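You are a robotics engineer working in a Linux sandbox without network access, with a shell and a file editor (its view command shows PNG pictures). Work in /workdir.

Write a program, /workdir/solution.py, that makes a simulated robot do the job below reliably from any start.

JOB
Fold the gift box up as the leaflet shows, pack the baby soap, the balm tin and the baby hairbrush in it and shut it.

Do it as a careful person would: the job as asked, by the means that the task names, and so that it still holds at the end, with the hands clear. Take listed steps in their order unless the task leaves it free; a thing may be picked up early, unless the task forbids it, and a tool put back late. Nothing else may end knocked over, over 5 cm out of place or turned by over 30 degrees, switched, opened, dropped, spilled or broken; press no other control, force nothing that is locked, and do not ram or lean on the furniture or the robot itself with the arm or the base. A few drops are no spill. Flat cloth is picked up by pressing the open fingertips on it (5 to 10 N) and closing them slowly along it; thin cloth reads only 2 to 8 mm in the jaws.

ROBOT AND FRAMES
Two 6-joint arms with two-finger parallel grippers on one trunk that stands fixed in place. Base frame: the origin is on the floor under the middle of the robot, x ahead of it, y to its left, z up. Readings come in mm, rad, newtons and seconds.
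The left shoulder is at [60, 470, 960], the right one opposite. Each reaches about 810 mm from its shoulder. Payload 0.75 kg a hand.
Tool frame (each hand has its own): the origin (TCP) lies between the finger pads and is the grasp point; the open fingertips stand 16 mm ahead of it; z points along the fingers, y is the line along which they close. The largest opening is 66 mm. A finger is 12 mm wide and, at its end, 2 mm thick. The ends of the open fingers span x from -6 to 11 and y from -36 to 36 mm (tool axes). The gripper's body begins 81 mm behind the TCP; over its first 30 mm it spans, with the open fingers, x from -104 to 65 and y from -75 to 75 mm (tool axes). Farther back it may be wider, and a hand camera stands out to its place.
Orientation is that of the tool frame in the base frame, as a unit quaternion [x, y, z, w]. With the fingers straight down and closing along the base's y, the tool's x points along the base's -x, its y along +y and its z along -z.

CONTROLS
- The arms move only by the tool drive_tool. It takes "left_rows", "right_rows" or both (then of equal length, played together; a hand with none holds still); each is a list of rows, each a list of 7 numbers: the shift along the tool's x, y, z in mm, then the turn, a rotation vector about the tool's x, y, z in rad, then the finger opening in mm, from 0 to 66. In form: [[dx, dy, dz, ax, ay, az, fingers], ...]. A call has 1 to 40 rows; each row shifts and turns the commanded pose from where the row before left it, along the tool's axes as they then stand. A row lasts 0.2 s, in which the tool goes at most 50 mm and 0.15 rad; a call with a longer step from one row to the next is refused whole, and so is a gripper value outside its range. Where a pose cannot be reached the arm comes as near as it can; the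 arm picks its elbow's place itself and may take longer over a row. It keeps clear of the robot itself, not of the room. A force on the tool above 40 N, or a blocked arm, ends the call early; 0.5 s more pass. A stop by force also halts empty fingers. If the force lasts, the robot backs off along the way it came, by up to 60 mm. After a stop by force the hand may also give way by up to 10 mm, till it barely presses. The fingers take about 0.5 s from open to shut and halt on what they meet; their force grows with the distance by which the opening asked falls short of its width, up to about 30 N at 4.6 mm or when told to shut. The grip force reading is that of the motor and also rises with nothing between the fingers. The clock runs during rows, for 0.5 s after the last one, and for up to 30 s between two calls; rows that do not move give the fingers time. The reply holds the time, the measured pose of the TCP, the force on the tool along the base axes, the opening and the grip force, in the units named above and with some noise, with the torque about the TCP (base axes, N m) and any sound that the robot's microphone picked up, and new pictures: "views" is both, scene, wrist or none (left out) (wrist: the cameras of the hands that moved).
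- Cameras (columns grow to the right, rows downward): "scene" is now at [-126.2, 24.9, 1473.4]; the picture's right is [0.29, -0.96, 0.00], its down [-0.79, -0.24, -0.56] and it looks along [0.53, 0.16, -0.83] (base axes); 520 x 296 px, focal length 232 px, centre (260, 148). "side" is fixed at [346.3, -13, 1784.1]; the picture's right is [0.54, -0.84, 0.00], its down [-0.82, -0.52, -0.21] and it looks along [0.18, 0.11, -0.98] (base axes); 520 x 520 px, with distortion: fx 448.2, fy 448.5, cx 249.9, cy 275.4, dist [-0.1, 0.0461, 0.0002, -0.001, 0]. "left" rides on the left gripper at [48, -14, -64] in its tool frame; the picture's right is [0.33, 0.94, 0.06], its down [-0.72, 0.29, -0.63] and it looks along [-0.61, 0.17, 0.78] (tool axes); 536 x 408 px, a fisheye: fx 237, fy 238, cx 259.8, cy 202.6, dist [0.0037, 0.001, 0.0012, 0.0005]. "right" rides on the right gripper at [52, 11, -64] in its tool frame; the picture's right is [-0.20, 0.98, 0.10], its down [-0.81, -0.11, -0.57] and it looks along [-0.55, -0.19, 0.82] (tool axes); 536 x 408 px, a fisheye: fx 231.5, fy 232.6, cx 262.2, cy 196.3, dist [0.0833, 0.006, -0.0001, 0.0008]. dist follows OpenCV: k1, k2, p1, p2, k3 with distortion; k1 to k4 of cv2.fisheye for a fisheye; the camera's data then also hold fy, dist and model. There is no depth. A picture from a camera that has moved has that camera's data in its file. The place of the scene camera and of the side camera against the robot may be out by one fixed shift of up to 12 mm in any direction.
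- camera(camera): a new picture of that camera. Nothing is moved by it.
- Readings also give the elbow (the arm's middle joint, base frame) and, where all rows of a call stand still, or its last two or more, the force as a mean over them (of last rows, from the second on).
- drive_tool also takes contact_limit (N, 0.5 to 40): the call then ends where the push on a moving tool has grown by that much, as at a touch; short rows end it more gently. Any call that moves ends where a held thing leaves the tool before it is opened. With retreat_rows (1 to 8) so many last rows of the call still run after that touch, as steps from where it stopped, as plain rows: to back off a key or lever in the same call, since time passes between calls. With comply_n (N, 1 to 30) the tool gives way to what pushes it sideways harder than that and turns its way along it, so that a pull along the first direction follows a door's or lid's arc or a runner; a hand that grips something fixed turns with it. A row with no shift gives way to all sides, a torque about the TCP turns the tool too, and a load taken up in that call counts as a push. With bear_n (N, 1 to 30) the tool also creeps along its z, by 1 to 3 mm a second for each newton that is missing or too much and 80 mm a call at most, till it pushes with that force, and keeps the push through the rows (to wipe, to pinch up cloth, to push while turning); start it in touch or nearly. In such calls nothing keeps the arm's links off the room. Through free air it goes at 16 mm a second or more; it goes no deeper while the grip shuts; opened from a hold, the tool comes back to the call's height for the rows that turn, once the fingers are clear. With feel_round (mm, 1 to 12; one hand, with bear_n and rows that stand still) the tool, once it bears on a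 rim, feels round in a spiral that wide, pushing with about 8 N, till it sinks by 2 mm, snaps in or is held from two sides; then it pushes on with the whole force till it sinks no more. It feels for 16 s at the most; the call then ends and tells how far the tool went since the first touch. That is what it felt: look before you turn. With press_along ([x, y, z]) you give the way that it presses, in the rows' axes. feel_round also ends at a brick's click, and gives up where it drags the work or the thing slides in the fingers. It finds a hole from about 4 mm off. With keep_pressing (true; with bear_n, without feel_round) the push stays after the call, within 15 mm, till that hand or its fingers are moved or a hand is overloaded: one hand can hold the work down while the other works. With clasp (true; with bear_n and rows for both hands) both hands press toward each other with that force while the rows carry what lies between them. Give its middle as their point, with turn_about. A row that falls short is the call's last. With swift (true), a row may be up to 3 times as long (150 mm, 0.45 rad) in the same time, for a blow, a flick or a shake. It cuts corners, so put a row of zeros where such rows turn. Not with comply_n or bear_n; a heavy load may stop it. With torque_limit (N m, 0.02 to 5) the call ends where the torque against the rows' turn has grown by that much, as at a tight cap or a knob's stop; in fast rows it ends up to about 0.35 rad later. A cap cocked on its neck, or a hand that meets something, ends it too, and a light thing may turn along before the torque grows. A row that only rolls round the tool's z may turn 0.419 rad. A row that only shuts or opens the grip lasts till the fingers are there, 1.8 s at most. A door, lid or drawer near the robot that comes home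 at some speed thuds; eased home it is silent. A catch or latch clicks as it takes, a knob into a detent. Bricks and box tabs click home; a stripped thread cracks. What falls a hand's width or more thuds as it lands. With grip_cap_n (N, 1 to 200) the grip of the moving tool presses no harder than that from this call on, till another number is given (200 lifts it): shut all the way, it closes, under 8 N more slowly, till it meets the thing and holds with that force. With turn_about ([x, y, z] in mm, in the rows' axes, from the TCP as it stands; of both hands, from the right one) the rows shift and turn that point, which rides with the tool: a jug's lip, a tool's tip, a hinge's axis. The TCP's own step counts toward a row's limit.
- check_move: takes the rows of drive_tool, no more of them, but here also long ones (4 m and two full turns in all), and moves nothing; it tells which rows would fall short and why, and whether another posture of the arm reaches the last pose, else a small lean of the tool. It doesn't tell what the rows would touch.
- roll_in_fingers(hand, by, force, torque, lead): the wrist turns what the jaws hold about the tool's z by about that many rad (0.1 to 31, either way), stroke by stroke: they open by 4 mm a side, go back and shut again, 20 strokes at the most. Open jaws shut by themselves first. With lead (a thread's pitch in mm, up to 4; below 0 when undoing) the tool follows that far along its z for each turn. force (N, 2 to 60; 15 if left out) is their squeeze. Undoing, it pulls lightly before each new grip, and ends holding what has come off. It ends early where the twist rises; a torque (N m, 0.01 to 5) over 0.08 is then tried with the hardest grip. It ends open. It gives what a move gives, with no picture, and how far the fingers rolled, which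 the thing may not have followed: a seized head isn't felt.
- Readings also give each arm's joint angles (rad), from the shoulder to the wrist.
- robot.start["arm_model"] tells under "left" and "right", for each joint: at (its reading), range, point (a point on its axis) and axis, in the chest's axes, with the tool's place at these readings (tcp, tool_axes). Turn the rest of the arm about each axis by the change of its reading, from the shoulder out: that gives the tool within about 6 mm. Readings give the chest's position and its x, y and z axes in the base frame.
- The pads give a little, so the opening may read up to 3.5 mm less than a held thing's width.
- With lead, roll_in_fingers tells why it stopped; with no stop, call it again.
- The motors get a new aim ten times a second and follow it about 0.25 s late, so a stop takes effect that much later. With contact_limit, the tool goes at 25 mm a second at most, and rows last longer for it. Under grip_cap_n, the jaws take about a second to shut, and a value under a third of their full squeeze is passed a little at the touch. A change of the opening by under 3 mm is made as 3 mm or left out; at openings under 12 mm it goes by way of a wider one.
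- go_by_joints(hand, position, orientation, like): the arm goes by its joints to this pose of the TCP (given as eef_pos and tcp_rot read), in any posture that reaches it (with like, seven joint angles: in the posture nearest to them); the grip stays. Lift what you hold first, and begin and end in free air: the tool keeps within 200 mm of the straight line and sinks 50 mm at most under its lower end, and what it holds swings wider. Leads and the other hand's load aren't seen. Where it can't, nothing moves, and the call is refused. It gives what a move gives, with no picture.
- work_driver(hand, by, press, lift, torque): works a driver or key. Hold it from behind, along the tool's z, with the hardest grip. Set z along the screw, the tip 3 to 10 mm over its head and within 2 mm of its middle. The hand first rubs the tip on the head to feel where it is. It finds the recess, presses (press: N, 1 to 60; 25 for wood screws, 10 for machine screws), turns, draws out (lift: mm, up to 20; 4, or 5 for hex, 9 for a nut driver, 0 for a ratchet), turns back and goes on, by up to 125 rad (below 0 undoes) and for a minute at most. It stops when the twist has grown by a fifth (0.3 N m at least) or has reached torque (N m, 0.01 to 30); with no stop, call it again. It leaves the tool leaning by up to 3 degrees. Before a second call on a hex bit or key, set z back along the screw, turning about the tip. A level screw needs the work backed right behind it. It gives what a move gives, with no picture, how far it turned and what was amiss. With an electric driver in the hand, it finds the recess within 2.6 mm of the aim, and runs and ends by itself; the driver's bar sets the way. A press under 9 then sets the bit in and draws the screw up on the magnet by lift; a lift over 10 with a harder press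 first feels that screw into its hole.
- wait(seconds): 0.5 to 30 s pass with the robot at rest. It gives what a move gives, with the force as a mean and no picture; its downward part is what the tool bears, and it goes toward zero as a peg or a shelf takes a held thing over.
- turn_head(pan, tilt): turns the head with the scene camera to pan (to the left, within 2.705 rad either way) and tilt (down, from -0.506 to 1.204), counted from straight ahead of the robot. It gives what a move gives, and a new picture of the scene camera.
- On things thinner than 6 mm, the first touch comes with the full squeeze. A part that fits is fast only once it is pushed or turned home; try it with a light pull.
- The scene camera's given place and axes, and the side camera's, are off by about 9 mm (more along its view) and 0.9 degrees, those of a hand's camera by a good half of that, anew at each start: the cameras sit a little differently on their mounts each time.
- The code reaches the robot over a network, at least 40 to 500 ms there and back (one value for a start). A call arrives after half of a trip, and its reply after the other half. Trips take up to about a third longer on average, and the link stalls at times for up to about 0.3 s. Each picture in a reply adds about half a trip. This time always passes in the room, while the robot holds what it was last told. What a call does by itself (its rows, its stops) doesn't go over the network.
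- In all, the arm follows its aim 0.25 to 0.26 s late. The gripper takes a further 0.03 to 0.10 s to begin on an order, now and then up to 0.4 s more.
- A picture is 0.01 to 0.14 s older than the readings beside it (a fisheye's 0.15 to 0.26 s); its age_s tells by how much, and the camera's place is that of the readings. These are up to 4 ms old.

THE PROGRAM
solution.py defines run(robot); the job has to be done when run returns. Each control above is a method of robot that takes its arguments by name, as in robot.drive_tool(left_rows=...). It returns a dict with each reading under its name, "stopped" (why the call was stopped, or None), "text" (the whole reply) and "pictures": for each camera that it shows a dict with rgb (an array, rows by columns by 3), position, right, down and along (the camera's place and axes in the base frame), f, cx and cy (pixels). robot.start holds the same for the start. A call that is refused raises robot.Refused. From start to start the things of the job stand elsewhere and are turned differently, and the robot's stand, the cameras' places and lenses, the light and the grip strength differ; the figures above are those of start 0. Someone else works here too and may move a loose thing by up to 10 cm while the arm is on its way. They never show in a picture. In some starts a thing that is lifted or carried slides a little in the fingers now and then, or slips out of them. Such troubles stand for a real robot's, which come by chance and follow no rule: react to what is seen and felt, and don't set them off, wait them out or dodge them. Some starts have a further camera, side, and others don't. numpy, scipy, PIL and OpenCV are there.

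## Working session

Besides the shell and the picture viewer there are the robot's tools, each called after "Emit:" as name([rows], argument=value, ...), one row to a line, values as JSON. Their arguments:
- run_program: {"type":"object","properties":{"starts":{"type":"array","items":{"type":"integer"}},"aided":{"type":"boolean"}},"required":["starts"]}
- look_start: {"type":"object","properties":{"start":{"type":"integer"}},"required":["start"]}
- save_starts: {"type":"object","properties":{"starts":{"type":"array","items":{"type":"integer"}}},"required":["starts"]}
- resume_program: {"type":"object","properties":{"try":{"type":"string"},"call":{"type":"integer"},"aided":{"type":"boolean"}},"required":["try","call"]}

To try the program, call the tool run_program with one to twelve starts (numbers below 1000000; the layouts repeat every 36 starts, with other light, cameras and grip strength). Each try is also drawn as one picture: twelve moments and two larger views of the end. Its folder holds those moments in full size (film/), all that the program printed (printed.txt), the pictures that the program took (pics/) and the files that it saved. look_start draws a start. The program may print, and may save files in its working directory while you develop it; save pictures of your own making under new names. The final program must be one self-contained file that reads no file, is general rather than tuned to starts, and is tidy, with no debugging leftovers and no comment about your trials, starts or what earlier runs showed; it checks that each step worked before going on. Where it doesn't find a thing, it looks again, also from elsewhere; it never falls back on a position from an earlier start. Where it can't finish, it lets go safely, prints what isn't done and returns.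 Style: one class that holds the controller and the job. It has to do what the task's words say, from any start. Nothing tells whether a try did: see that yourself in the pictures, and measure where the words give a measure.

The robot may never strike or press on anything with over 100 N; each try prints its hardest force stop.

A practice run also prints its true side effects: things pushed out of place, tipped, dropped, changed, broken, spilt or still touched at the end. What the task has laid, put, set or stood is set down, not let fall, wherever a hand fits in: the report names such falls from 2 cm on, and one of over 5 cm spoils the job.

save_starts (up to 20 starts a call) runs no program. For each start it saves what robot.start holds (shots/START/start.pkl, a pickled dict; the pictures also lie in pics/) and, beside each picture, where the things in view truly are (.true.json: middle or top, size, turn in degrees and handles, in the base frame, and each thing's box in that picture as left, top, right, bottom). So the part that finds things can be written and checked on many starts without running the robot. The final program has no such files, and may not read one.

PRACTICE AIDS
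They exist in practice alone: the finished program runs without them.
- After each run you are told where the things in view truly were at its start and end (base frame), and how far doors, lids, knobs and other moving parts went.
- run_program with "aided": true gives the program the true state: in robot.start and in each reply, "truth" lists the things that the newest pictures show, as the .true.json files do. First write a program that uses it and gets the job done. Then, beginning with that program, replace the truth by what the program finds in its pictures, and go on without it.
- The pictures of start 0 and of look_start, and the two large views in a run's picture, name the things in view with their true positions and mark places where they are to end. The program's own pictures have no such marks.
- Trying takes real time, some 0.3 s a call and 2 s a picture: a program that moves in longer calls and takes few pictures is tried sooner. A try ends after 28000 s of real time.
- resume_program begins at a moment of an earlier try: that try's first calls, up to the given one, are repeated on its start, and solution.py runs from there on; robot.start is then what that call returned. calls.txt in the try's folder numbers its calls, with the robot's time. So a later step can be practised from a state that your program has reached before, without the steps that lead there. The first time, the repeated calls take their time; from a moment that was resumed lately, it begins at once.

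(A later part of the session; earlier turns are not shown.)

```bash
cd /workdir && cat src/a_geom.py src/b_pix.py
```

```text
"""Folds a roll-end gift box, packs three things in it and shuts it, with two soft arms.

Lengths are in mm, forces in N and hinge angles in degrees. The box frame has its origin in
the middle of the box's floor, y toward the lid and z up.
"""
import re
from collections import Counter, namedtuple
from itertools import product

import cv2
import numpy as np
from scipy.linalg import block_diag
from scipy.ndimage import map_coordinates
from scipy.optimize import least_squares
from scipy.spatial import ConvexHull, cKDTree
from scipy.spatial.distance import cdist
from scipy.spatial.transform import Rotation

X, Y, Z = np.eye(3)
ZERO = np.zeros(3)

# The arms.
ARMS = ("left", "right")
OTHER = {"left": "right", "right": "left"}
MIRROR = {"left": -1.0, "right": 1.0}
SHOULDER = {"left": np.array([60.0, 470, 960]), "right": np.array([60.0, -470, 960])}
UPPER_ARM, FOREARM, HAND, CRANK = np.hypot(300, 59.55), 300.0, 199.74, np.arctan2(59.55, 300)
JOINT_LOW = np.array([-1.6, -1.2, 0.55, -2.3, 0.25, -2.9])    # off the stops and the singular postures
JOINT_HIGH = np.array([1.9, 1.17, 2.9, 2.3, 2.1, 2.9])
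STIFFNESS = np.array([70, 265, 270, 80, 90, 40]) * 1e3        # N mm per rad
LAG = np.r_[np.zeros(6), 0, -21, -14, -45, -94, 0, 0.5, 15, 7, 2.2, 3.8, 1.6, np.zeros(6)] * 1e-3   # see lag_terms
LAG_SPREAD = np.r_[[8e3] * 3, [20] * 3, 0, 5, 5, 40, 30, 0, 1.5, 4, 3, 2, 2, 2, 1.5, [3] * 5] * 1e-3
WORK_PLACE = np.array([400.0, 0, 800])
PARKED = np.array([0.25, -0.55, 2.0, 0.0, 1.6, 0.0])
TIP = np.array([3.5, 0.0, 16.0])                              # between the fingers' ends, tool frame
PLATE_EDGE, PLATE_TOP = 195.0, 835.0                          # the plate that carries the arms

# Where the fingertips are to be, how the hand is turned and opened, and how it pushes there.
Way = namedtuple("Way", "tip rot grip push", defaults=(0.0, ZERO))
Panel = namedtuple("Panel", "parent hinge axis outline")
Thing = namedtuple("Thing", "centre heading size")
# A step of the job: its name, its planning and its doing, what both are told, and the hinges that it may move.
Step = namedtuple("Step", "title plan act details moved")


def mirrored(outline):
    return [(-x, y) for x, y in outline[::-1]]


def whole(half):
    return half + mirrored(half)


# The blank. Floor and back wall both turn about the crease between them, which stays on the table.
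CARD, WALL = 3.0, 49.0
SIDE = [(86.5, -88.2), (135.5, -88.2), (135.5, 88.2), (86.5, 88.2)]
FRONT_EAR = [(90.5, -147.3), (123.5, -147.3), (133.6, -127.4), (133.6, -88.2), (90.5, -88.2)]
BACK_EAR = [(90.5, 88.2), (133.6, 88.2), (133.6, 126.1), (123.5, 146.1), (90.5, 146.1)]
WING = [(82, 147.5), (96.6, 153.7), (108.8, 167.3), (122.8, 192.9), (122.8, 292.6), (82, 309)]
PANELS = {
    "floor": Panel(None, 91.5 * Y, -X, whole([(86.5, -91.6), (86.5, 91.5)])),
    "left side": Panel("floor", -86.5 * X, Y, mirrored(SIDE)),
    "right side": Panel("floor", 86.5 * X, -Y, SIDE),
    "left front ear": Panel("left side", -88.2 * Y, -X, mirrored(FRONT_EAR)),
    "right front ear": Panel("right side", -88.2 * Y, -X, FRONT_EAR),
    "left back ear": Panel("left side", 88.2 * Y, X, mirrored(BACK_EAR)),
    "right back ear": Panel("right side", 88.2 * Y, X, BACK_EAR),
    "front wall": Panel("floor", -91.6 * Y, -X, whole([(87.5, -140.7), (87.5, -91.6)])),
    "wall top": Panel("front wall", -140.7 * Y, -X, whole([(84, -147.5), (84, -140.7)])),
    "inner wall": Panel("wall top", -147.5 * Y, -X, whole(
        [(29.8, -193.6), (31.8, -196.5), (63.3, -196.5), (65.3, -193.6), (80.8, -193.6), (83.6, -147.5)])),
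    "back wall": Panel(None, 91.5 * Y, X, whole([(87.5, 91.5), (87.5, 140.5)])),
    "lid": Panel("back wall", 140.5 * Y, X, whole([(82, 140.5), (82, 315.9)])),
    "left wing": Panel("lid", -82 * X, Y, mirrored(WING)),
    "right wing": Panel("lid", 82 * X, -Y, WING),
    "flap": Panel("lid", 313.8 * Y, X, whole([(77.8, 313.8), (65.1, 356)])),
}


def unit(v):
    return v / (np.linalg.norm(v, axis=-1, keepdims=True) + 1e-12)


def spin(axis, angle):
    """Rotation matrices about a unit axis, for one angle in rad or an array of them."""
    k = np.array([[0, -axis[2], axis[1]], [axis[2], 0, -axis[0]], [-axis[1], axis[0], 0]])
    angle = np.asarray(angle)[..., None, None]
    return np.eye(3) + np.sin(angle) * k + (1 - np.cos(angle)) * (k @ k)


def turn(axis, degrees):
    return spin(axis, np.radians(degrees))


def rotvec(matrix):
    return Rotation.from_matrix(matrix).as_rotvec()


def bearing(v):
    return np.degrees(np.arctan2(v[1], v[0]))


def pointing(heading, lean=0.0, sway=0.0, roll=0.0):
    """Fingers down, with their ends leant toward a heading and swayed to its left, rolled about themselves."""
    return turn(Z, heading) @ turn(Y, -lean) @ turn(X, sway) @ turn(Z, roll) @ np.diag([-1.0, 1, -1])


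def forward(arm, q):
    """TCP, tool axes, joint places and joint axes for joint angles q of shape (..., 6)."""
    m, q = MIRROR[arm], np.moveaxis(q, -1, 0)
    waist = spin(Z, m * q[0])
    elbow = SHOULDER[arm] + (waist @ spin(Y, q[1] + CRANK))[..., 2] * UPPER_ARM
    fore = waist @ spin(Y, q[1] + q[2]) @ spin(Z, m * q[3])
    wrist = elbow + fore[..., 2] * FOREARM
    rot = fore @ spin(Y, q[4]) @ spin(Z, m * q[5])
    shoulder = np.broadcast_to(SHOULDER[arm], wrist.shape)
    places = np.stack([shoulder, shoulder, elbow, wrist, wrist, wrist], -2)
    axes = np.stack([m * waist[..., 2], waist[..., 1], waist[..., 1],
                     m * fore[..., 2], fore[..., 1], m * rot[..., 2]], -2)
    return wrist + rot[..., 2] * HAND, rot, places, axes


def inverse(arm, tcp, rot):
    """Joint angles, elbow up and wrist bent down; a pose out of reach gives a straight elbow."""
    m, d = MIRROR[arm], tcp - rot[..., 2] * HAND - SHOULDER[arm]
    span = np.linalg.norm(d, axis=-1)
    waist, slope = np.arctan2(d[..., 1], d[..., 0]), np.arccos(d[..., 2] / span)
    upper = slope - np.arccos(np.clip((UPPER_ARM ** 2 + span ** 2 - FOREARM ** 2) / (2 * UPPER_ARM * span), -1, 1))
    fore = slope + np.arccos(np.clip((FOREARM ** 2 + span ** 2 - UPPER_ARM ** 2) / (2 * FOREARM * span), -1, 1))
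    w = np.swapaxes(spin(Z, waist) @ spin(Y, fore), -1, -2) @ rot
    return np.stack([m * waist, upper - CRANK, fore - upper + CRANK, m * np.arctan2(w[..., 1, 2], w[..., 0, 2]),
                     np.arccos(np.clip(w[..., 2, 2], -1, 1)), m * np.arctan2(w[..., 2, 1], -w[..., 2, 0])], -1)


def lag_terms(arm, q, sense):
    """How the joints' lag depends on an error in the commanded pose, on sag, on friction and on a local rest."""
    tcp, _, places, axes = forward(arm, q)
    jacobian = np.hstack([np.cross(axes, WORK_PLACE - places), axes]).T
    masses = np.array([0.3 * places[1] + 0.7 * places[2], (places[2] + places[3]) / 2, (places[3] + tcp) / 2])
    moments = -np.cross(axes[:, None], masses - places[:, None])[..., 2] / 1000
    weight = (moments * [[0, 0, 0], [1, 1, 1], [0, 1, 1], [0, 0, 1], [0, 0, 1], [0, 0, 0]]).sum(1)
    return np.hstack([np.linalg.inv(jacobian), np.diag(weight), np.diag(sense), np.eye(6)])


def hand_balls():
    """Balls that cover a hand: x, y, z, radius, and the share of the opening by which y grows."""
    balls = [(3.5 - 0.07 * d, s * (0.8 + 0.2 * d), 16 - d, 3.5 + 0.27 * d, s / 2)
             for d in (8, 20, 36, 56, 80) for s in (-1, 1)]
    balls += [(-7, s * 20, -92, 27, s / 2) for s in (-1, 1)]
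    balls += [(-7, y, -100, 30, 0) for y in (-36, 0, 36)]
    balls += [(-82, 0, -104, 31, 0), (-50, 0, -112, 22, 0), (52, 0, -74, 27, 0),
              (0, 0, -135, 38, 0), (0, 0, -190, 38, 0)]
    return np.array(balls)


HAND_BALLS = hand_balls()
FINGER_BALLS = 8                                              # the first balls, which may touch the work
FOREARM_BALLS = np.linspace(0.15, 1, 6)[:, None]
RADII = np.r_[HAND_BALLS[:, 3], np.full(len(FOREARM_BALLS), 38.0)]


def arm_balls(arm, q, grip=66.0):
    """The middles of the balls that cover a hand and its forearm."""
    tcp, rot, places, _ = forward(arm, q)
    local = HAND_BALLS[:, :3] + np.asarray(grip)[..., None, None] * HAND_BALLS[:, 4:] * Y
    elbow, wrist = places[..., 2:3, :], places[..., 3:4, :]
    hand = tcp[..., None, :] + local @ np.swapaxes(rot, -1, -2)
    return np.concatenate([hand, wrist + FOREARM_BALLS * (elbow - wrist)], -2)


def panel_frames(pose, angles):
    """For each panel the rotation and shift that take its flat outline to where it now is."""
    frames, table = {}, (spin(Z, pose[3]), np.array(pose[:3], float))
    for name, panel in PANELS.items():
        rot, shift = frames.get(panel.parent, table)
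        fold = turn(panel.axis, angles.get(name, 0.0))
        frames[name] = (rot @ fold, shift + rot @ (panel.hinge - fold @ panel.hinge))
    return frames


def card_distance(points, frames):
    """Distance from points to the nearest of these panels, each taken as a rectangle."""
    nearest = np.full(points.shape[:-1], np.inf)
    for name, (rot, shift) in frames.items():
        outline = np.pad(PANELS[name].outline, ((0, 0), (0, 1)))
        local = (points - shift) @ rot
        nearest = np.minimum(nearest, np.linalg.norm(local - np.clip(local, outline.min(0), outline.max(0)), axis=-1))
    return nearest


def plate_distance(points):
    over = np.stack([points[..., 0] - PLATE_EDGE, points[..., 2] - PLATE_TOP], -1)
    return np.linalg.norm(np.maximum(over, 0), axis=-1) + np.minimum(over.max(-1), 0)


class Setback(Exception):
    """A step did not go as planned."""


def shifted(way, by):
    return way._replace(tip=way.tip + by)


def drawn_back(way):
    """Where an open hand has a good view of what it is to take."""
    return shifted(way, 25 * Z - 42 * way.rot[:, 2])._replace(grip=66.0)


def overhang(rot):
    """How far the lowest corner of a fingertip lies below the middle of its inner edge."""
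    return 4.85 * abs(rot[2, 0]) + 1.56 * abs(rot[2, 1])


def finger_section(rot, up, height):
    """The corners of the shut fingers' section at this height over their tip, from the tip."""
    corners = np.array(list(product((-4.85, 4.85), (-1.56, 1.56), (0,)))) @ rot.T
    edges = np.array(list(product((-0.349, 0.209), (-0.416, 0.416), (-1,)))) @ rot.T
    return corners + edges * np.maximum((height - corners @ up) / np.maximum(edges @ up, 0.1), 0)[:, None]


def outline_of(thing):
    """Points all over the top and the bottom of a loose thing."""
    grid = np.array(list(product(np.linspace(-0.5, 0.5, 7), (-0.5, 0, 0.5), (-0.5, 0.5))))
    grid[:, :2] /= np.maximum(1, np.hypot(*grid.T[:2]) / (0.5 if thing.size[0] == thing.size[1] else 1))[:, None]
    return thing.centre + (grid * thing.size) @ turn(Z, thing.heading).T


def distance_to(thing, points):
    """Distance from points to a loose thing, seen from above."""
    radius = thing.size[0] / 2 * (thing.size[0] == thing.size[1])
    beyond = abs((points - thing.centre) @ turn(Z, thing.heading)) - thing.size / 2 + radius
    return np.linalg.norm(np.maximum(beyond[..., :2], 0), axis=-1) - radius


def crowding(room):
    """The cost of having only so much room."""
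    return np.where(room > 3, (np.maximum(30 - room, 0) / 8) ** 2, np.inf)


HOLD_POSTURES = np.array(list(product((0, 15, 27, 36, 44, 52), (-30, -15, 0, 15, 30), range(-135, 136, 45)))).T
HOLD_TURNS = pointing(0, *HOLD_POSTURES)
HOLD_COSTS = (HOLD_POSTURES[0] / 35) ** 2 + (HOLD_POSTURES[1] / 30) ** 2 + (HOLD_POSTURES[2] / 150) ** 2
ANY_POSTURES = np.array([(heading, lean, 0, roll) for lean in (0, 15, 27, 36, 44) for roll in range(0, 360, 45)
                         for heading in range(0, 360, 30 if lean else 360)]).T
ANY_TURNS, ANY_COSTS = pointing(*ANY_POSTURES), (ANY_POSTURES[1] / 25) ** 2
BALANCE = 65.0                                                # y of the flat box's centre of mass

# Panels that are folded while their neighbour lies flat: middle of the crease, way out, width, places along the edge,
# and how far they have to be bent to stay as they should when they spring back.
Fold = namedtuple("Fold", "middle out width places overbend")
FLAT_FOLDS = {
    "left side": Fold(-86.5 * X, -X, 49, [-50, -25, 0, 25, 50], 167),
    "right side": Fold(86.5 * X, X, 49, [-50, -25, 0, 25, 50], 167),
    "inner wall": Fold(-147.5 * Y, -Y, 46.1, [-12, 0, 12], 147),
    "left wing": Fold(-82 * X + 243 * Y, -X, 40.8, [-30, 0, 30], 172),
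    "right wing": Fold(82 * X + 243 * Y, X, 40.8, [-30, 0, 30], 172),
    "flap": Fold(313.8 * Y, Y, 42.2, [-30, 0, 30], 100),
}
EARS = {f"{hand} side": (f"{hand} front ear", f"{hand} back ear") for hand in ("right", "left")}
FREE_FLOOR = np.array([[0, 8], [68, 68]])                     # middle and half size
FRONT = ("front wall", "left front ear", "right front ear")
# Where the finished walls can be pinched: x, y, the heading of the jaws, and how far the hand may sway.
WALL_GRASPS = [(x, -88.2, 90, 40) for x in (-30, 0, 30)] + [(x, y, 0, 30) for x in (-86.5, 86.5) for y in (-25, 10)]
BITE_TILT, BITE_PRESS = 35.0, 25.0
# The leading fingertip's way down the inner wall, from the front crease: y, z, lean, opening, push along y and z.
TUCK_PATH = [(4, 66, 30, 44, 6, -3), (12, 64, 30, 44, 7, -6), (19, 58, 30, 44, 4, -7), (26, 49, 28, 44, 2, -6),
             (33, 38, 20, 39, 0, -4), (36, 25, 10, 39, 0, -3), (33, 14, 2, 35, 0, -3), (30, 4, -3, 32, 0, -3),
             (29, 3, -3, 30, 0, -1)]
Jaws = namedtuple("Jaws", "crease out rot")


def astride(jaws, heel, tilt, opening):
    """The way that has one finger on the card, so far out from a crease, and the other raised by a tilt."""
    raised = turn(np.cross(jaws.out, Z), tilt)
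    rot = raised @ jaws.rot
    return Way(jaws.crease + heel * jaws.out + (CARD / 2 + overhang(rot)) * Z + opening / 2 * raised @ jaws.out,
               rot, opening)


# A picture with its own small error of pose and what was found in it: rims of dark things (pixel and outward
# normal), the dots on the card's cut edges, and for each pixel how much it speaks for card.
View = namedtuple("View", "name picture joints nudge rims dots card")


def to_pixels(picture, d):
    """Pixels of directions given in the camera's axes."""
    side = np.linalg.norm(d[..., :2], axis=-1, keepdims=True) + 1e-9
    if picture.get("model") == "fisheye":
        angle = np.arctan2(side, d[..., 2:])
        radius = angle * np.polyval([*picture["dist"][::-1], 1], np.minimum(angle, 1.6) ** 2)
    else:
        radius = side / np.maximum(d[..., 2:], 0.1 * side)
    return d[..., :2] * radius / side * [picture["f"], picture.get("fy", picture["f"])] + [picture["cx"], picture["cy"]]


def to_rays(picture, pixels):
    """Directions, in the camera's axes, of pixels."""
    flat = (pixels - [picture["cx"], picture["cy"]]) / [picture["f"], picture.get("fy", picture["f"])]
    angles = np.linspace(0, 1.46, 600)
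    radii = (to_pixels(picture, np.c_[np.sin(angles), 0 * angles, np.cos(angles)])[:, 0] - picture["cx"]) / picture["f"]
    angle = np.interp(np.linalg.norm(flat, axis=-1, keepdims=True), radii, angles)
    return np.concatenate([unit(flat) * np.sin(angle), np.cos(angle)], -1)


def camera_axes(picture):
    return Rotation.from_matrix(np.c_[picture["right"], picture["down"], picture["along"]]).as_matrix()


def sample(image, pixels, outside=0):
    return map_coordinates(image, [pixels[..., 1], pixels[..., 0]], order=0, cval=outside)


def disc(size):
    return cv2.getStructuringElement(cv2.MORPH_ELLIPSE, (size, size))


def find_rims(dark, light):
    """Where a mask ends against something lighter, to a fraction of a pixel, with the outward normals."""
    rims = [np.zeros((0, 4))]
    for contour in cv2.findContours(dark, cv2.RETR_LIST, cv2.CHAIN_APPROX_NONE)[0]:
        if len(contour) >= 30:
            points = contour[:, 0].astype(float)
            along = unit(np.roll(points, -4, 0) - np.roll(points, 4, 0))
            rims.append(np.c_[points, -along[:, 1], along[:, 0]][::3])
    rims, steps = np.vstack(rims), np.arange(-4, 5.1, 0.5)
    across = rims[:, None, :2] + steps[:, None] * rims[:, None, 2:]
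    profile = map_coordinates(light, [across[..., 1], across[..., 0]], order=1)
    rise = np.maximum(profile[:, 2:] - profile[:, :-2], 0)
    weight = np.maximum(rise - 0.6 * rise.max(1, keepdims=True), 0) + 1e-9
    offset = weight @ steps[1:-1] / weight.sum(1)
    rims[:, :2] += offset[:, None] * rims[:, 2:]
    return rims[(profile[:, -4:].min(1) > 1.5 * profile[:, :3].mean(1) + 28) & (abs(offset) < 3)]


def find_features(picture):
    rgb = cv2.GaussianBlur(picture["rgb"].astype(np.float32), (0, 0), 0.7)
    red, green, blue = np.moveaxis(rgb, 2, 0)
    close_up = picture.get("model") == "fisheye"
    plain = cv2.morphologyEx(red, cv2.MORPH_OPEN, disc(7 if close_up else 1))
    teal = (green - red) / (green + red + 20) > 0.17
    dark = teal | (plain < np.maximum(22, 0.38 * cv2.dilate(plain, disc(11))))
    dark = cv2.morphologyEx(dark.astype(np.uint8), cv2.MORPH_OPEN, disc(3))
    brown = cv2.morphologyEx(cv2.GaussianBlur(red - 0.35 * green, (0, 0), 0.8), cv2.MORPH_TOPHAT, disc(9))
    dots = (brown == cv2.dilate(brown, np.ones((1, 5)))) | (brown == cv2.dilate(brown, np.ones((5, 1))))
    dots &= (brown > np.maximum(12, 0.55 * cv2.dilate(brown, disc(5)))) & close_up
    dots &= cv2.morphologyEx(dark, cv2.MORPH_CLOSE, disc(11)) > 0
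    dots &= (cv2.dilate(teal.astype(np.uint8), disc(25)) > 0) & (np.indices(red.shape).sum(0) % 2 == 0)
    card = np.where(dark, np.where(teal, 1.0, 0.0), np.clip((25 - plain) / 30, -1, 0)).astype(np.float32)
    rims = find_rims(dark, plain)
    shadow = close_up & (sample(2 * red - green - blue, rims[:, :2] - 4 * rims[:, 2:]) > 6)
    return rims[~shadow], np.argwhere(dots)[:, ::-1].astype(float), card


def card_edges():
    """The edges of each panel's two faces and of its middle layer: panel, layer, both ends, and whether it is dotted."""
    edges = []
    for (index, (name, panel)), layer in product(enumerate(PANELS.items()), (-1, 1, 0)):
        for a, b in zip(panel.outline, np.roll(panel.outline, -1, 0)):
            dotted = not layer and abs(a[0] + b[0]) > 200 and abs(a[1] - b[1]) > abs(a[0] - b[0])
            edges.append((index, layer, *a, layer * CARD / 2, *b, layer * CARD / 2, dotted))
    return np.array(edges)


EDGES = card_edges()
EDGE_STEPS = np.ceil(np.linalg.norm(EDGES[:, 5:8] - EDGES[:, 2:5], axis=1) / 8).astype(int)
STEP_EDGE = np.repeat(np.arange(len(EDGES)), EDGE_STEPS)
STEP_SHARE = np.concatenate([np.arange(count) / count for count in EDGE_STEPS])[:, None]
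LOOPS = np.split(np.arange(len(STEP_EDGE)), np.flatnonzero(np.diff(EDGES[STEP_EDGE, 1])) + 1)
NEXT_STEP = np.concatenate([np.roll(loop, -1) for loop in LOOPS])
TWIN_STEP = np.concatenate([LOOPS[i + (1, -1, 0)[i % 3]] for i in range(len(LOOPS))])      # on the other face


def edge_ends(pose, angles):
    rots, shifts = (np.array(part)[EDGES[:, 0].astype(int)] for part in zip(*panel_frames(pose, angles).values()))
    return np.einsum("nij,nkj->kni", rots, EDGES[:, 2:8].reshape(-1, 2, 3)) + shifts


def edge_points(ends):
    return ends[0, STEP_EDGE] * (1 - STEP_SHARE) + ends[1, STEP_EDGE] * STEP_SHARE


def draw_card(picture, place, axes, ends):
    """The pixels that the card covers, and its edges as short pieces between pixels."""
    pixels = to_pixels(picture, (edge_points(ends) - place) @ axes)
    cover, fixed = np.zeros(picture["rgb"].shape[:2], np.uint8), np.round(16 * pixels).astype(np.int32)
    for loop in LOOPS:
        cv2.fillPoly(cover, [fixed[loop]], 1, shift=4)
    return cover, np.stack([pixels, pixels[NEXT_STEP]], 1)


def pair_up(points, normals, pieces, outward, gate):
    """For the points that lie within a gate of a piece that faces their way: their numbers and the pieces'."""
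    if not len(points) or not len(pieces):
        return np.zeros(0, int), np.zeros(0, int)
    tree = cKDTree(np.c_[pieces.mean(1), (gate + 8) * outward])
    near = tree.query(np.c_[points, (gate + 8) * normals], range(1, min(4, len(pieces)) + 1))[1]
    along, off = pieces[near, 1] - pieces[near, 0], points[:, None] - pieces[near, 0]
    off -= along * np.clip((off * along).sum(-1) / ((along ** 2).sum(-1) + 1e-9), 0, 1)[..., None]
    gap = np.hypot(np.linalg.norm(off, axis=-1), 1.5 * gate * np.linalg.norm(normals[:, None] - outward[near], axis=-1))
    kept = np.flatnonzero(gap.min(1) < gate)
    return kept, near[kept, gap[kept].argmin(1)]


def match_card(view, place, axes, ends, gate):
    """The rays of the rims and dots that lie near an edge of the card as it is believed to be, and those edges."""
    cover, pieces = draw_card(view.picture, place, axes, ends)
    outward = unit(pieces[:, 1] - pieces[:, 0]) @ [[0, 1], [-1, 0]]
    beside = pieces.mean(1) + np.array([1.5, 4, -1.5, -4])[:, None, None] * outward
    ahead, behind = sample(cover, beside, 1).reshape(2, 2, -1).any(1)
    outward[ahead] *= -1
    outer, dotted = np.flatnonzero((ahead != behind) & (EDGES[STEP_EDGE, 1] != 0)), np.flatnonzero(EDGES[STEP_EDGE, 8])
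    outer = outer[((pieces[outer] - pieces[TWIN_STEP[outer]]).mean(1) * outward[outer]).sum(1) >= 0]
    rims, at_rims = pair_up(view.rims[:, :2], view.rims[:, 2:], pieces[outer], outward[outer], gate)
    dots, at_dots = pair_up(view.dots, 0 * view.dots, pieces[dotted], 0 * outward[dotted], gate)
    rays = to_rays(view.picture, np.vstack([view.rims[rims, :2], view.dots[dots]]))
    return rays, STEP_EDGE[np.r_[outer[at_rims], dotted[at_dots]]]


def off_edges(view, place, axes, ends, rays):
    """By how many pixels rays pass the edges with these ends."""
    return view.picture["f"] * (unit(np.cross(ends[0] - place, ends[1] - place)) @ axes * rays).sum(1)


def finger_outline(picture, place, axes):
    """Points along the outline of the open fingers' ends, in the tool frame, and their outward normals in a picture."""
    points, normals = [], []
    for side in (1, -1):
        corners = np.array([(x + slope * back, side * (33 + y + flare * back), 16 - back) for (x, slope), (y, flare), back
                            in product(((-1.3, -0.349), (8.4, 0.209)), ((0, 0.08), (1.56, 0.416)), (0, 35))])
        seen = (corners - place) @ axes
        hull = corners[cv2.convexHull(np.float32(seen[:, :2] / seen[:, 2:]), returnPoints=False).ravel()]
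        for a, b in zip(hull, np.roll(hull, -1, 0)):
            if max(a[2], b[2]) > 0:
                line = np.linspace(a, b, int(np.linalg.norm(b - a)) + 2)
                points.append((line[1:] + line[:-1]) / 2)
                normals.append(unit(np.diff(to_pixels(picture, (line - place) @ axes), axis=0)) @ [[0, -1], [1, 0]])
    return np.vstack(points), np.vstack(normals)


SLOTS = np.array([(side * x, -84.3, 0) for side in (-1, 1) for x in range(29, 67, 3)])
NUDGE = (0.5, 0.5, 0.5, 0.002, 0.002, 0.002)
# How a hinge, or a chain of hinges, may stand after it was worked on.
CHAIN = ("front wall", "wall top", "inner wall")
ROLLED = dict.fromkeys(CHAIN, 90.0)
TRAY = dict.fromkeys((*CHAIN, *FRONT, *EARS), 90.0)
GUESSES = {name: [{name: angle} for angle in np.arange(-60.0 if "ear" in name else 0.0, 121, 2.5)] for name in PANELS}
GUESSES["front wall"] = [ROLLED] + [dict(zip(CHAIN, (front, share * bend, (1 - share) * bend))) for front, bend, share
                                    in product(np.arange(0.0, 77, 4), range(0, 161, 8), (0.05, 0.3, 0.55)) if bend > 150 * share - 8]
GUESSES["back wall"] = [{"back wall": back, "lid": lid} for back, lid in product(np.arange(0.0, 91, 2.5), np.arange(0.0, 97, 6))]
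GUESSES["floor"] = [{"floor": angle * up, "back wall": angle * (1 - up)} for angle, up in product(np.arange(0.0, 56, 1.5), (0, 1))]
ROUGH_GUESSES = {
    **{(name,): [{"floor": 34.0, "back wall": 0.0}] + [{"floor": 0.0, "back wall": back} for back in (15.0, 32.0)]
       for name in ("floor", "left wing", "right wing", "flap")},
    ("front wall",): [ROLLED, dict(zip(CHAIN, (45.0, 1.0, 23.0))), dict(zip(CHAIN, (55.0, 40.0, 70.0)))],
    ("back wall",): [{"back wall": back, "lid": lid} for back, lid in
                     np.array([(12, 0), (25, 0), (38, 0), (50, 0), (50, 20), (50, 40), (65, 50), (80, 60), (85, 75), (89, 92.0)])],
}


def level_grid(middle, reach, cell):
    """Points on a level plane round a middle: rows go along x, columns along y."""
    x, y = (cell * np.arange(-(r // cell), r // cell + 1) for r in reach)
    return middle + x[:, None, None] * X + y[:, None] * Y


# The loose things: length, width and height, and their looks as level layers from the table up. A layer is
# round or square, with its middle, half its length and width, and its tints against the table.
SIZES = {"soap": (77, 49, 22), "tin": (53, 53, 21), "brush": (122, 34, 20)}
GRIP_WIDTH, GRIP_HEIGHT = {"tin": 52, "soap": 48, "brush": 18}, {"tin": 10, "soap": 10, "brush": 5}
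PACKING_ORDER = ("brush", "soap", "tin")
LOOKS = {
    "soap": [(3, 0, 0, 0, 56, 43, -0.06, 0, 0, 0), (4, 0, 0, 0, 45, 32, -0.14, 0, 0, 0.4),
             *[(30, 0, 0, z, 35.5, 22.7, -0.2, 0.05, 0.35, 1) for z in (0, 7, 14)],
             (30, 0, 0, 22, 35.5, 22.7, 0.1, 0.03, 0.4, 1), (30, 0, 6, 22, 35.5, 16.7, 0.27, -0.04, -0.12, 1)],
    "tin": [(2, 0, 0, 0, 42, 42, -0.06, 0, 0, 0), (2, 0, 0, 0, 32, 32, -0.12, 0, 0, 0.4),
            *[(2, 0, 0, z, 24.5, 24.5, -0.2, 0, -0.03, 1) for z in (0, 7, 14, 21)],
            (2, 0, 0, 21, 22.5, 22.5, 0.17, 0.1, -0.1, 1)],
    "brush": [(3, -3, 0, 0, 85, 34, -0.04, 0, 0, 0), (4, -26, 0, 0, 41, 17, -0.15, 0, 0, 0.4),
              (2, 32, 0, 0, 31, 24, -0.13, 0, 0, 0.4), (5, -26, 0, 7, 38, 8, 0.13, 0.06, 0.13, 1),
              (2, 32, 0, 7, 25, 16, 0.05, 0.06, 0.13, 1), (8, 31, 0, 18, 16, 8, 0.13, -0.01, -0.04, 1)],
}


def headings(name, step):
    return np.arange(0, 360, 360 if name == "tin" else step)


def tints(rgb):
    """For each pixel how light, pink, yellow and rich in edges it is."""
    light = np.log(np.float32(rgb) + 15)
    edges = np.linalg.norm(cv2.GaussianBlur(light, (0, 0), 0.7) - cv2.GaussianBlur(light, (0, 0), 1.4), axis=2)
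    red, green, blue = np.moveaxis(cv2.GaussianBlur(light, (0, 0), 0.8), -1, 0)
    return np.dstack([(red + green + blue) / 3, red - green, (red + green) / 2 - blue,
                      np.clip(cv2.GaussianBlur(edges, (0, 0), 1) / 0.06, 0, 1)])


def draw_thing(name, heading, slant, cell):
    """The tints of a thing as seen along a slant on a level grid at the height of its top, and where they count."""
    grid = level_grid(SIZES[name][2] * Z, [SIZES[name][0] / 2 + 32] * 2, cell / 2)
    image = np.zeros((*grid.shape[:2], 4), np.float32)
    for power, x, y, z, length, width, *tint in LOOKS[name]:
        local = (grid + slant * (SIZES[name][2] - z)) @ turn(Z, heading) - [x, y, 0]
        image[abs(local[..., 0] / length) ** power + abs(local[..., 1] / width) ** power < 1] = tint
    return cv2.GaussianBlur(image, (0, 0), 2)[::2, ::2], np.float32(image[::2, ::2].any(2))


def edge_field(image, faint):
    """For each pixel a vector at twice the angle of its edge, of unit length where that is neither faint nor tangled."""
    down, right = np.gradient(image, axis=(0, 1))
    parts = np.stack([right ** 2 - down ** 2, 2 * right * down, right ** 2 + down ** 2], 2).sum(3)
    parts = cv2.GaussianBlur(parts, (0, 0), 0.7)
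    return parts[..., :2] / (parts[..., 2:] + faint ** 2)


def correlate(image, drawn):
    return sum(cv2.filter2D(image[..., k], -1, drawn[..., k], borderType=cv2.BORDER_CONSTANT) for k in range(image.shape[2]))


def outline_match(field, body):
    """For every place in an edge field, how well it follows a body's outline. Parallel lines count for nothing."""
    outline = edge_field(body, 1)
    weight = np.linalg.norm(outline, axis=2, keepdims=True)
    balanced = outline - weight * outline.sum((0, 1)) / weight.sum()
    return correlate(field, balanced) / (unit(outline) * balanced).sum()


def likeness(image, drawn, near):
    """For every place in an image of some channels, its correlation with a drawn thing."""
    near = near / near.sum()
    image, drawn = image - image.mean((0, 1)), drawn - np.einsum("ij,ijk", near, drawn)
    spread = cv2.filter2D((image ** 2).sum(2), -1, near) - (np.atleast_3d(cv2.filter2D(image, -1, near)) ** 2).sum(2)
    own = (near * (drawn ** 2).sum(2)).sum()
    return correlate(image, drawn * near[..., None]) / np.sqrt(own * (abs(spread) + 0.1 * own))


EYE_TO_TIP = np.array([-46.0, 0, 80])
RING = turn(Z, np.arange(0, 360, 30)) @ X
```

```bash
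cd /workdir && cat src/c_ctrl.py
```

```text
class GiftBoxJob:
    """The controller of the two arms, and the job."""

    def __init__(self, robot):
        self.robot, self.reading = robot, robot.start
        self.offsets = {arm: np.zeros(6) for arm in ARMS}     # true joint angles less the read ones
        self.shift = {arm: np.zeros(3) for arm in ARMS}       # true place of the arm less the stated one
        self.lag = {arm: LAG.copy() for arm in ARMS}
        self.lag_doubt = {arm: np.diag(LAG_SPREAD ** 2) for arm in ARMS}
        self.grip = {arm: float(np.clip(self.reading[arm + "_grip_width"], 0, 66)) for arm in ARMS}
        self.aim, self.push, self.trim, self.sense, self.command = {}, {}, {}, {}, {}
        for arm in ARMS:
            self.take_over(arm)
        self.lens, self.bracket, self.blind = {}, {}, {}
        self.mount = {name: np.zeros(6) for name in (*ARMS, "scene")}     # how each camera is off its stated pose
        self.pose = np.array([0, 0, PLATE_TOP - 95, 0])       # the box: x, y, z and yaw in rad, until it is seen
        self.margin = 50.0                                    # kept from everything until the arms are calibrated
        self.shyness = 0.0                                    # kept from the robot itself, more after it has balked
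        self.angles = {name: 0.0 for name in PANELS}
        self.tries = Counter()
        self.clicks = 0                                       # of tabs, since the front wall was last seen open
        self.things, self.packed, self.carrying = {}, set(), None
        self.leaflet, self.table = np.zeros((0, 3)), None

    # ---- Where the arms are

    def joints(self, arm):
        return np.delete(np.array(self.reading[arm + "_joint angles"], float), 2)

    def take_over(self, arm):
        """Go on from where the arm is measured to be."""
        self.aim[arm], self.push[arm] = self.joints(arm), ZERO
        self.trim[arm], self.sense[arm] = np.zeros(6), np.zeros(6)
        self.forget_lag(arm, np.r_[:6, 18:24])
        self.command[arm] = forward(arm, self.aim[arm] + self.lead(arm))[:2]

    def forget_lag(self, arm, terms):
        doubt = self.lag_doubt[arm]
        self.lag[arm][terms] = doubt[terms] = doubt[:, terms] = 0
        doubt[terms, terms] = LAG_SPREAD[terms] ** 2

    def lead(self, arm):
        return lag_terms(arm, self.aim[arm], self.sense[arm]) @ self.lag[arm]

    def learn_lag(self, arm):
        """A Kalman step on how far the joints, at rest in free air, are from their aim."""
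        terms, doubt = lag_terms(arm, self.aim[arm], self.sense[arm]), self.lag_doubt[arm]
        noise = 0.001 + LAG[12:18] * (1 - abs(self.sense[arm]))
        gain = doubt @ terms.T @ np.linalg.inv(terms @ doubt @ terms.T + np.diag(noise ** 2))
        self.lag[arm] += gain @ (self.aim[arm] + self.trim[arm] - self.joints(arm))
        self.lag_doubt[arm] = doubt - gain @ terms @ doubt

    def fingertips(self, arm, q=None):
        """The true place of the fingertips and the true tool axes, now or at read joint angles q."""
        tcp, rot, _, _ = forward(arm, (self.joints(arm) if q is None else q) + self.offsets[arm])
        return tcp + rot @ TIP + self.shift[arm], rot

    def solve(self, arm, tip, rot):
        return inverse(arm, tip - rot @ TIP - self.shift[arm], rot) - self.offsets[arm]

    def in_room(self, way):
        rot = spin(Z, self.pose[3])
        return Way(self.pose[:3] + rot @ way.tip, rot @ way.rot, way.grip, rot @ way.push)

    def in_box(self, point):
        return (point - self.pose[:3]) @ spin(Z, self.pose[3])

    def tip_in_box(self, arm):
        return self.in_box(self.fingertips(arm)[0])

    # ---- Driving the soft joints

    def drive(self, steps, **options):
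        """Play steps (joint angles, opening, push, trim), leading each joint by its load and its friction."""
        first, count = 0, max(len(s) for s in steps.values()) + 2     # the last rows stand still
        while first < count:
            rows = {arm + "_rows": [self.row(arm, *s[min(i, len(s) - 1)]) for i in range(first, min(count, first + 40))]
                    for arm, s in steps.items()}
            self.reading = self.robot.drive_tool(**rows, **options)
            stop, short = self.reading["stopped"] or "", "out of reach" in self.reading["text"]
            self.clicks += sum(heard.count("click") for heard in re.findall(r"heard:.*", self.reading["text"]))
            self.shyness = min(self.shyness + 6 * short, 18)
            if stop:                                          # a stop relaxes both arms
                steps = {arm: steps.get(arm, [self.step(arm)]) for arm in ARMS}
            for arm in steps if stop or short else ():
                self.take_over(arm)
            if short or stop and (self.carrying or "left the tool" not in stop):
                raise Setback(stop or "a pose was out of reach")
            first = min(first + int(row[1]), count - 2) if (row := re.search(r"row (\d+)", stop)) else first + 40

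    def step(self, arm):
        return self.aim[arm], self.grip[arm], self.push[arm], self.trim[arm]

    def row(self, arm, q, grip, push, trim):
        tcp, rot, places, axes = forward(arm, q)
        load = np.cross(axes, tcp + rot @ TIP - places) @ push / STIFFNESS
        stuck = self.sense[arm] * (push[2] > -8)              # under a firm press, friction lasts only as long as motion
        self.sense[arm] = np.clip(stuck + (q - self.aim[arm]) / 0.0015, -1, 1)
        if push[2] < -8:
            self.sense[arm][1:3] = np.maximum(self.sense[arm][1:3], 0)
        self.aim[arm], self.grip[arm], self.push[arm], self.trim[arm] = q, grip, push, trim
        tcp, rot, _, _ = forward(arm, q + load + trim + self.lead(arm))
        place, axes = self.command[arm]
        step, twist = (tcp - place) @ axes, rotvec(axes.T @ rot)
        step, twist = step / max(1, np.linalg.norm(step) / 49.5), twist / max(1, np.linalg.norm(twist) / 0.149)
        self.command[arm] = place + axes @ step, axes @ Rotation.from_rotvec(twist).as_matrix()
        return [*map(float, step), *map(float, twist), float(np.clip(grip, 0, 66))]

    def move(self, ways, pace=25.0, keep_trim=False, **options):
        """Take one hand, or both in step, in straight lines through ways given in the box frame."""
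        last = {arm: Way(*self.fingertips(arm, self.aim[arm]), push=self.push[arm]) for arm in ways}
        steps = {arm: [] for arm in ways}
        for goals in zip(*ways.values()):
            goals = dict(zip(ways, map(self.in_room, goals)))
            twists = {arm: rotvec(last[arm].rot.T @ way.rot) for arm, way in goals.items()}
            count = int(np.ceil(max(max(np.linalg.norm(way.tip - last[arm].tip) / pace, np.linalg.norm(twists[arm]) / 0.08,
                                        np.linalg.norm(way.push - last[arm].push) / 4, 1) for arm, way in goals.items())))
            for (arm, way), t in product(goals.items(), np.arange(1, count + 1) / count):
                tip, rot, _, push = last[arm]
                q = self.solve(arm, tip + t * (way.tip - tip), rot @ Rotation.from_rotvec(t * twists[arm]).as_matrix())
                steps[arm].append((q, way.grip, push + t * (way.push - push)))
            last = goals
        for arm, path in steps.items():
            fade = np.linspace(1, float(keep_trim), len(path) + 1)[1:]
            steps[arm] = [(*step, share * self.trim[arm]) for step, share in zip(path, fade)]
        self.drive(steps, **options)

    def miss(self, arm):
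        """From where the fingertips are meant to be to where they are, along the box's axes."""
        return (self.fingertips(arm)[0] - self.fingertips(arm, self.aim[arm])[0]) @ spin(Z, self.pose[3])

    def settle(self, arm, within=1.2, tries=3):
        """In free air: learn how the joints lag, and make up for it."""
        for left in range(tries, -1, -1):
            self.learn_lag(arm)
            if not left or np.linalg.norm(self.miss(arm)) < within:
                return
            lag = self.aim[arm] - self.joints(arm)
            self.sense[arm] = np.where(abs(lag) > 0.001, np.sign(lag), self.sense[arm])
            self.drive({arm: [self.step(arm)]})

    def track(self, arm, ways, pace=5.0):
        """Follow ways against a load that is not known well, trimming the joints by their lag after each."""
        for way in ways:
            self.move({arm: [way]}, pace, keep_trim=True)
            self.trim[arm] = np.clip(self.trim[arm] + 0.7 * (self.aim[arm] - self.joints(arm)), -0.05, 0.05)

    def check_free(self, arm):
        if np.linalg.norm(self.reading[arm + "_force"]) > 23:
            raise Setback("the card jams")

    # ---- Choosing postures and routes

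    def clearance(self, arm, q, grip, panels, touching=True):
        """Room between each ball of an arm and the table, the robot's plate, the leaflet, loose things and these panels."""
        balls = arm_balls(arm, q + self.offsets[arm], grip) + self.shift[arm]
        as_robot_sees = arm_balls(arm, q) - [self.shyness, 0, self.shyness + 12]      # open, and pressing down
        room = np.minimum(plate_distance(balls), plate_distance(as_robot_sees))
        clutter = np.vstack([self.leaflet] + [outline_of(thing) for thing in self.things.values()])
        room = np.minimum(room, cKDTree(clutter).query(balls, distance_upper_bound=90 + self.margin)[0])
        frames = panel_frames(self.pose, self.angles)
        table = balls[..., 2] - self.pose[2] - RADII
        card = card_distance(balls, {name: frames[name] for name in panels}) - RADII
        if touching:
            table[..., :FINGER_BALLS] += 30
            card[..., :FINGER_BALLS] = 3 * card[..., :FINGER_BALLS] + 6
        return np.minimum(room - RADII, np.minimum(table, card)) - self.margin

    def standing(self, but=()):
        """The panels that are off the table, but for these and what hangs on them."""
        frames, names, skipped = panel_frames(self.pose, self.angles), [], set(but)
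        for name, panel in PANELS.items():
            if panel.parent in skipped:
                skipped.add(name)
            if name not in skipped and frames[name][0][2, 2] < 0.99:
                names.append(name)
        return names

    def rate(self, arm, options, panels):
        """(cost, option, joint angles) for those options (own cost, ways, details) that an arm can do, best first."""
        if not options:
            return []
        rot = spin(Z, self.pose[3])
        tips = np.array([[way.tip for way in option[1]] for option in options]) @ rot.T + self.pose[:3]
        q = self.solve(arm, tips, rot @ np.array([[way.rot for way in option[1]] for option in options]))
        spare = np.minimum(q - JOINT_LOW, JOINT_HIGH - q).min((1, 2))
        able = np.flatnonzero((spare > 0) & (abs(np.diff(q, axis=1)).max((1, 2), initial=0) < 2))
        if not len(able):
            return []
        room = self.clearance(arm, q[able], [[way.grip for way in options[i][1]] for i in able], panels).min((1, 2))
        costs = np.array([options[i][0] for i in able]) + crowding(room) + 40 * np.maximum(0.15 - spare[able], 0)
        return [(costs[i], options[able[i]], q[able[i]]) for i in np.argsort(costs) if np.isfinite(costs[i])]

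    def choose(self, options, panels=(), arms=ARMS):
        """The best (cost, arm, option) for a step that one hand does alone."""
        best = [(cost, arm, option) for arm in arms for cost, option, _ in self.rate(arm, options, panels)[:1]]
        if not best:
            raise Setback("out of reach")
        return min(best, key=lambda b: b[0])

    def side_axes(self, side):
        """The way up a side wall that is propped from within, and the way in from its face."""
        rot = turn(PANELS[side].axis, min(self.angles[side], 85))
        return rot @ unit(PANELS[side].hinge), rot @ Z

    def borne(self, spot):
        """Whether the table is under a spot of the box, so that it can be pressed."""
        return self.on_table(self.pose[:3] + spin(Z, self.pose[3]) @ spot) > 8

    def holds(self, arm, spots, propped=None):
        """Options for pressing shut fingers on one of these spots, moved over to prop a side wall if one is named."""
        options = []
        ends = np.transpose([unit(PANELS[ear].hinge) * (self.angles[ear] > 50) for ear in EARS.get(propped, ())])
        for spot in spots:
            heading = bearing(np.r_[spot, 0] - self.in_box(SHOULDER[arm]))
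            rots = turn(Z, heading) @ HOLD_TURNS
            for rot, cost in zip(rots, HOLD_COSTS):
                tip, inward = np.array([*spot, CARD / 2 + overhang(rot)]), ZERO
                if propped:
                    up, inward = self.side_axes(propped)
                    section = tip + finger_section(rot, up, WALL - tip[2]) - PANELS[propped].hinge
                    corner = section[(section @ inward).argmin()]
                    tip[0] -= (corner @ inward - CARD / 2) / inward[0]
                    if abs(tip[0]) > 78 or abs(corner[1]) > 78 or (section @ ends).max() > 80:
                        continue
                options.append((cost, [Way(tip + 70 * Z + 18 * inward, rot), Way(tip, rot)], None))
        return [option for option in options if self.borne(option[1][1].tip)]

    def pairs(self, options, moving, helps, propped=None, count=1):
        """The best (cost, working arm, its option, the other's ways) for a step that needs both hands."""
        found = []
        for arm in ARMS:
            works = self.rate(arm, options, self.standing(but=moving))
            holds = works and self.rate(OTHER[arm], helps(OTHER[arm]), [name for name in self.standing() if name != propped])
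            if not holds:
                continue
            hold_costs = np.array([hold[0] for hold in holds])
            hold_balls = arm_balls(OTHER[arm], np.array([hold[2][1] for hold in holds])).reshape(-1, 3)
            for cost, option, q in works[:30]:
                if len(found) == count and cost + hold_costs[0] >= found[-1][0]:
                    break
                gaps = (cdist(hold_balls, arm_balls(arm, q).reshape(-1, 3)) - np.tile(RADII, len(q))).min(1)
                total = cost + hold_costs + crowding(1.5 * (gaps.reshape(-1, len(RADII)) - RADII).min(1) - 9 - self.shyness)
                if np.isfinite(total.min()):
                    found = sorted(found + [(total.min(), arm, option, holds[total.argmin()][1][1])], key=lambda f: f[0])[:count]
        if not found:
            raise Setback("out of reach")
        return found

    def route(self, arm, stops):
        path, last = [], self.aim[arm]
        for q in stops:
            tcp, rot, _, _ = forward(arm, np.linspace(last, q, 11))
            fastest = max(np.linalg.norm(np.diff(tcp, axis=0), axis=1).max() / 40,
                          np.linalg.norm(rotvec(np.swapaxes(rot[:-1], 1, 2) @ rot[1:]), axis=1).max() / 0.135)
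            path += list(np.linspace(last, q, int(max(10 * fastest, abs(q - last).max() / 0.2)) + 2)[1:])
            last = q

    def travel(self, arm, goal, grip=None):
        """Go through free air to joint angles, over the top or by the parking place where the direct way is tight."""
        grip = self.grip[arm] if grip is None else grip
        other = arm_balls(OTHER[arm], self.joints(OTHER[arm]))

        def raised(q, by):
            return q - [0, by, 0, 0, 0, 0]

        def room(path):
            grips = np.full(len(path), max(grip, self.grip[arm]))
            apart = (np.linalg.norm(arm_balls(arm, path)[:, :, None] - other, axis=-1) - RADII).min(-1) - RADII
            return np.minimum(self.clearance(arm, path, grips, self.standing(), touching=False), apart).min(1)

        routes = [[goal]] + [[raised(self.aim[arm], by), *via, raised(goal, by), goal]
                             for via in ([], [PARKED]) for by in (0.15, 0.3, 0.5)] + [[PARKED, goal]]
        paths = [self.route(arm, stops) for stops in routes]
        enough = min(35, room(np.array([self.aim[arm], goal])).min() - 3)
        path = max(paths, key=lambda p: min(room(p).min(), enough) - 0.01 * len(p))
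        self.drive({arm: [(q, grip, ZERO, np.zeros(6)) for q in path]})

    def reach(self, arm, way):
        way = self.in_room(way)
        self.forget_lag(arm, np.r_[18:24])
        self.travel(arm, self.solve(arm, way.tip, way.rot), way.grip)
        self.settle(arm, within=6)

    def parked(self, arm):
        return abs(self.aim[arm] - PARKED).max() < 0.05

    def park(self, arm):
        if not self.parked(arm):
            self.travel(arm, PARKED)

    def park_both(self):
        for arm in sorted(ARMS, key=lambda arm: -self.fingertips(arm)[0][2]):
            self.park(arm)
```

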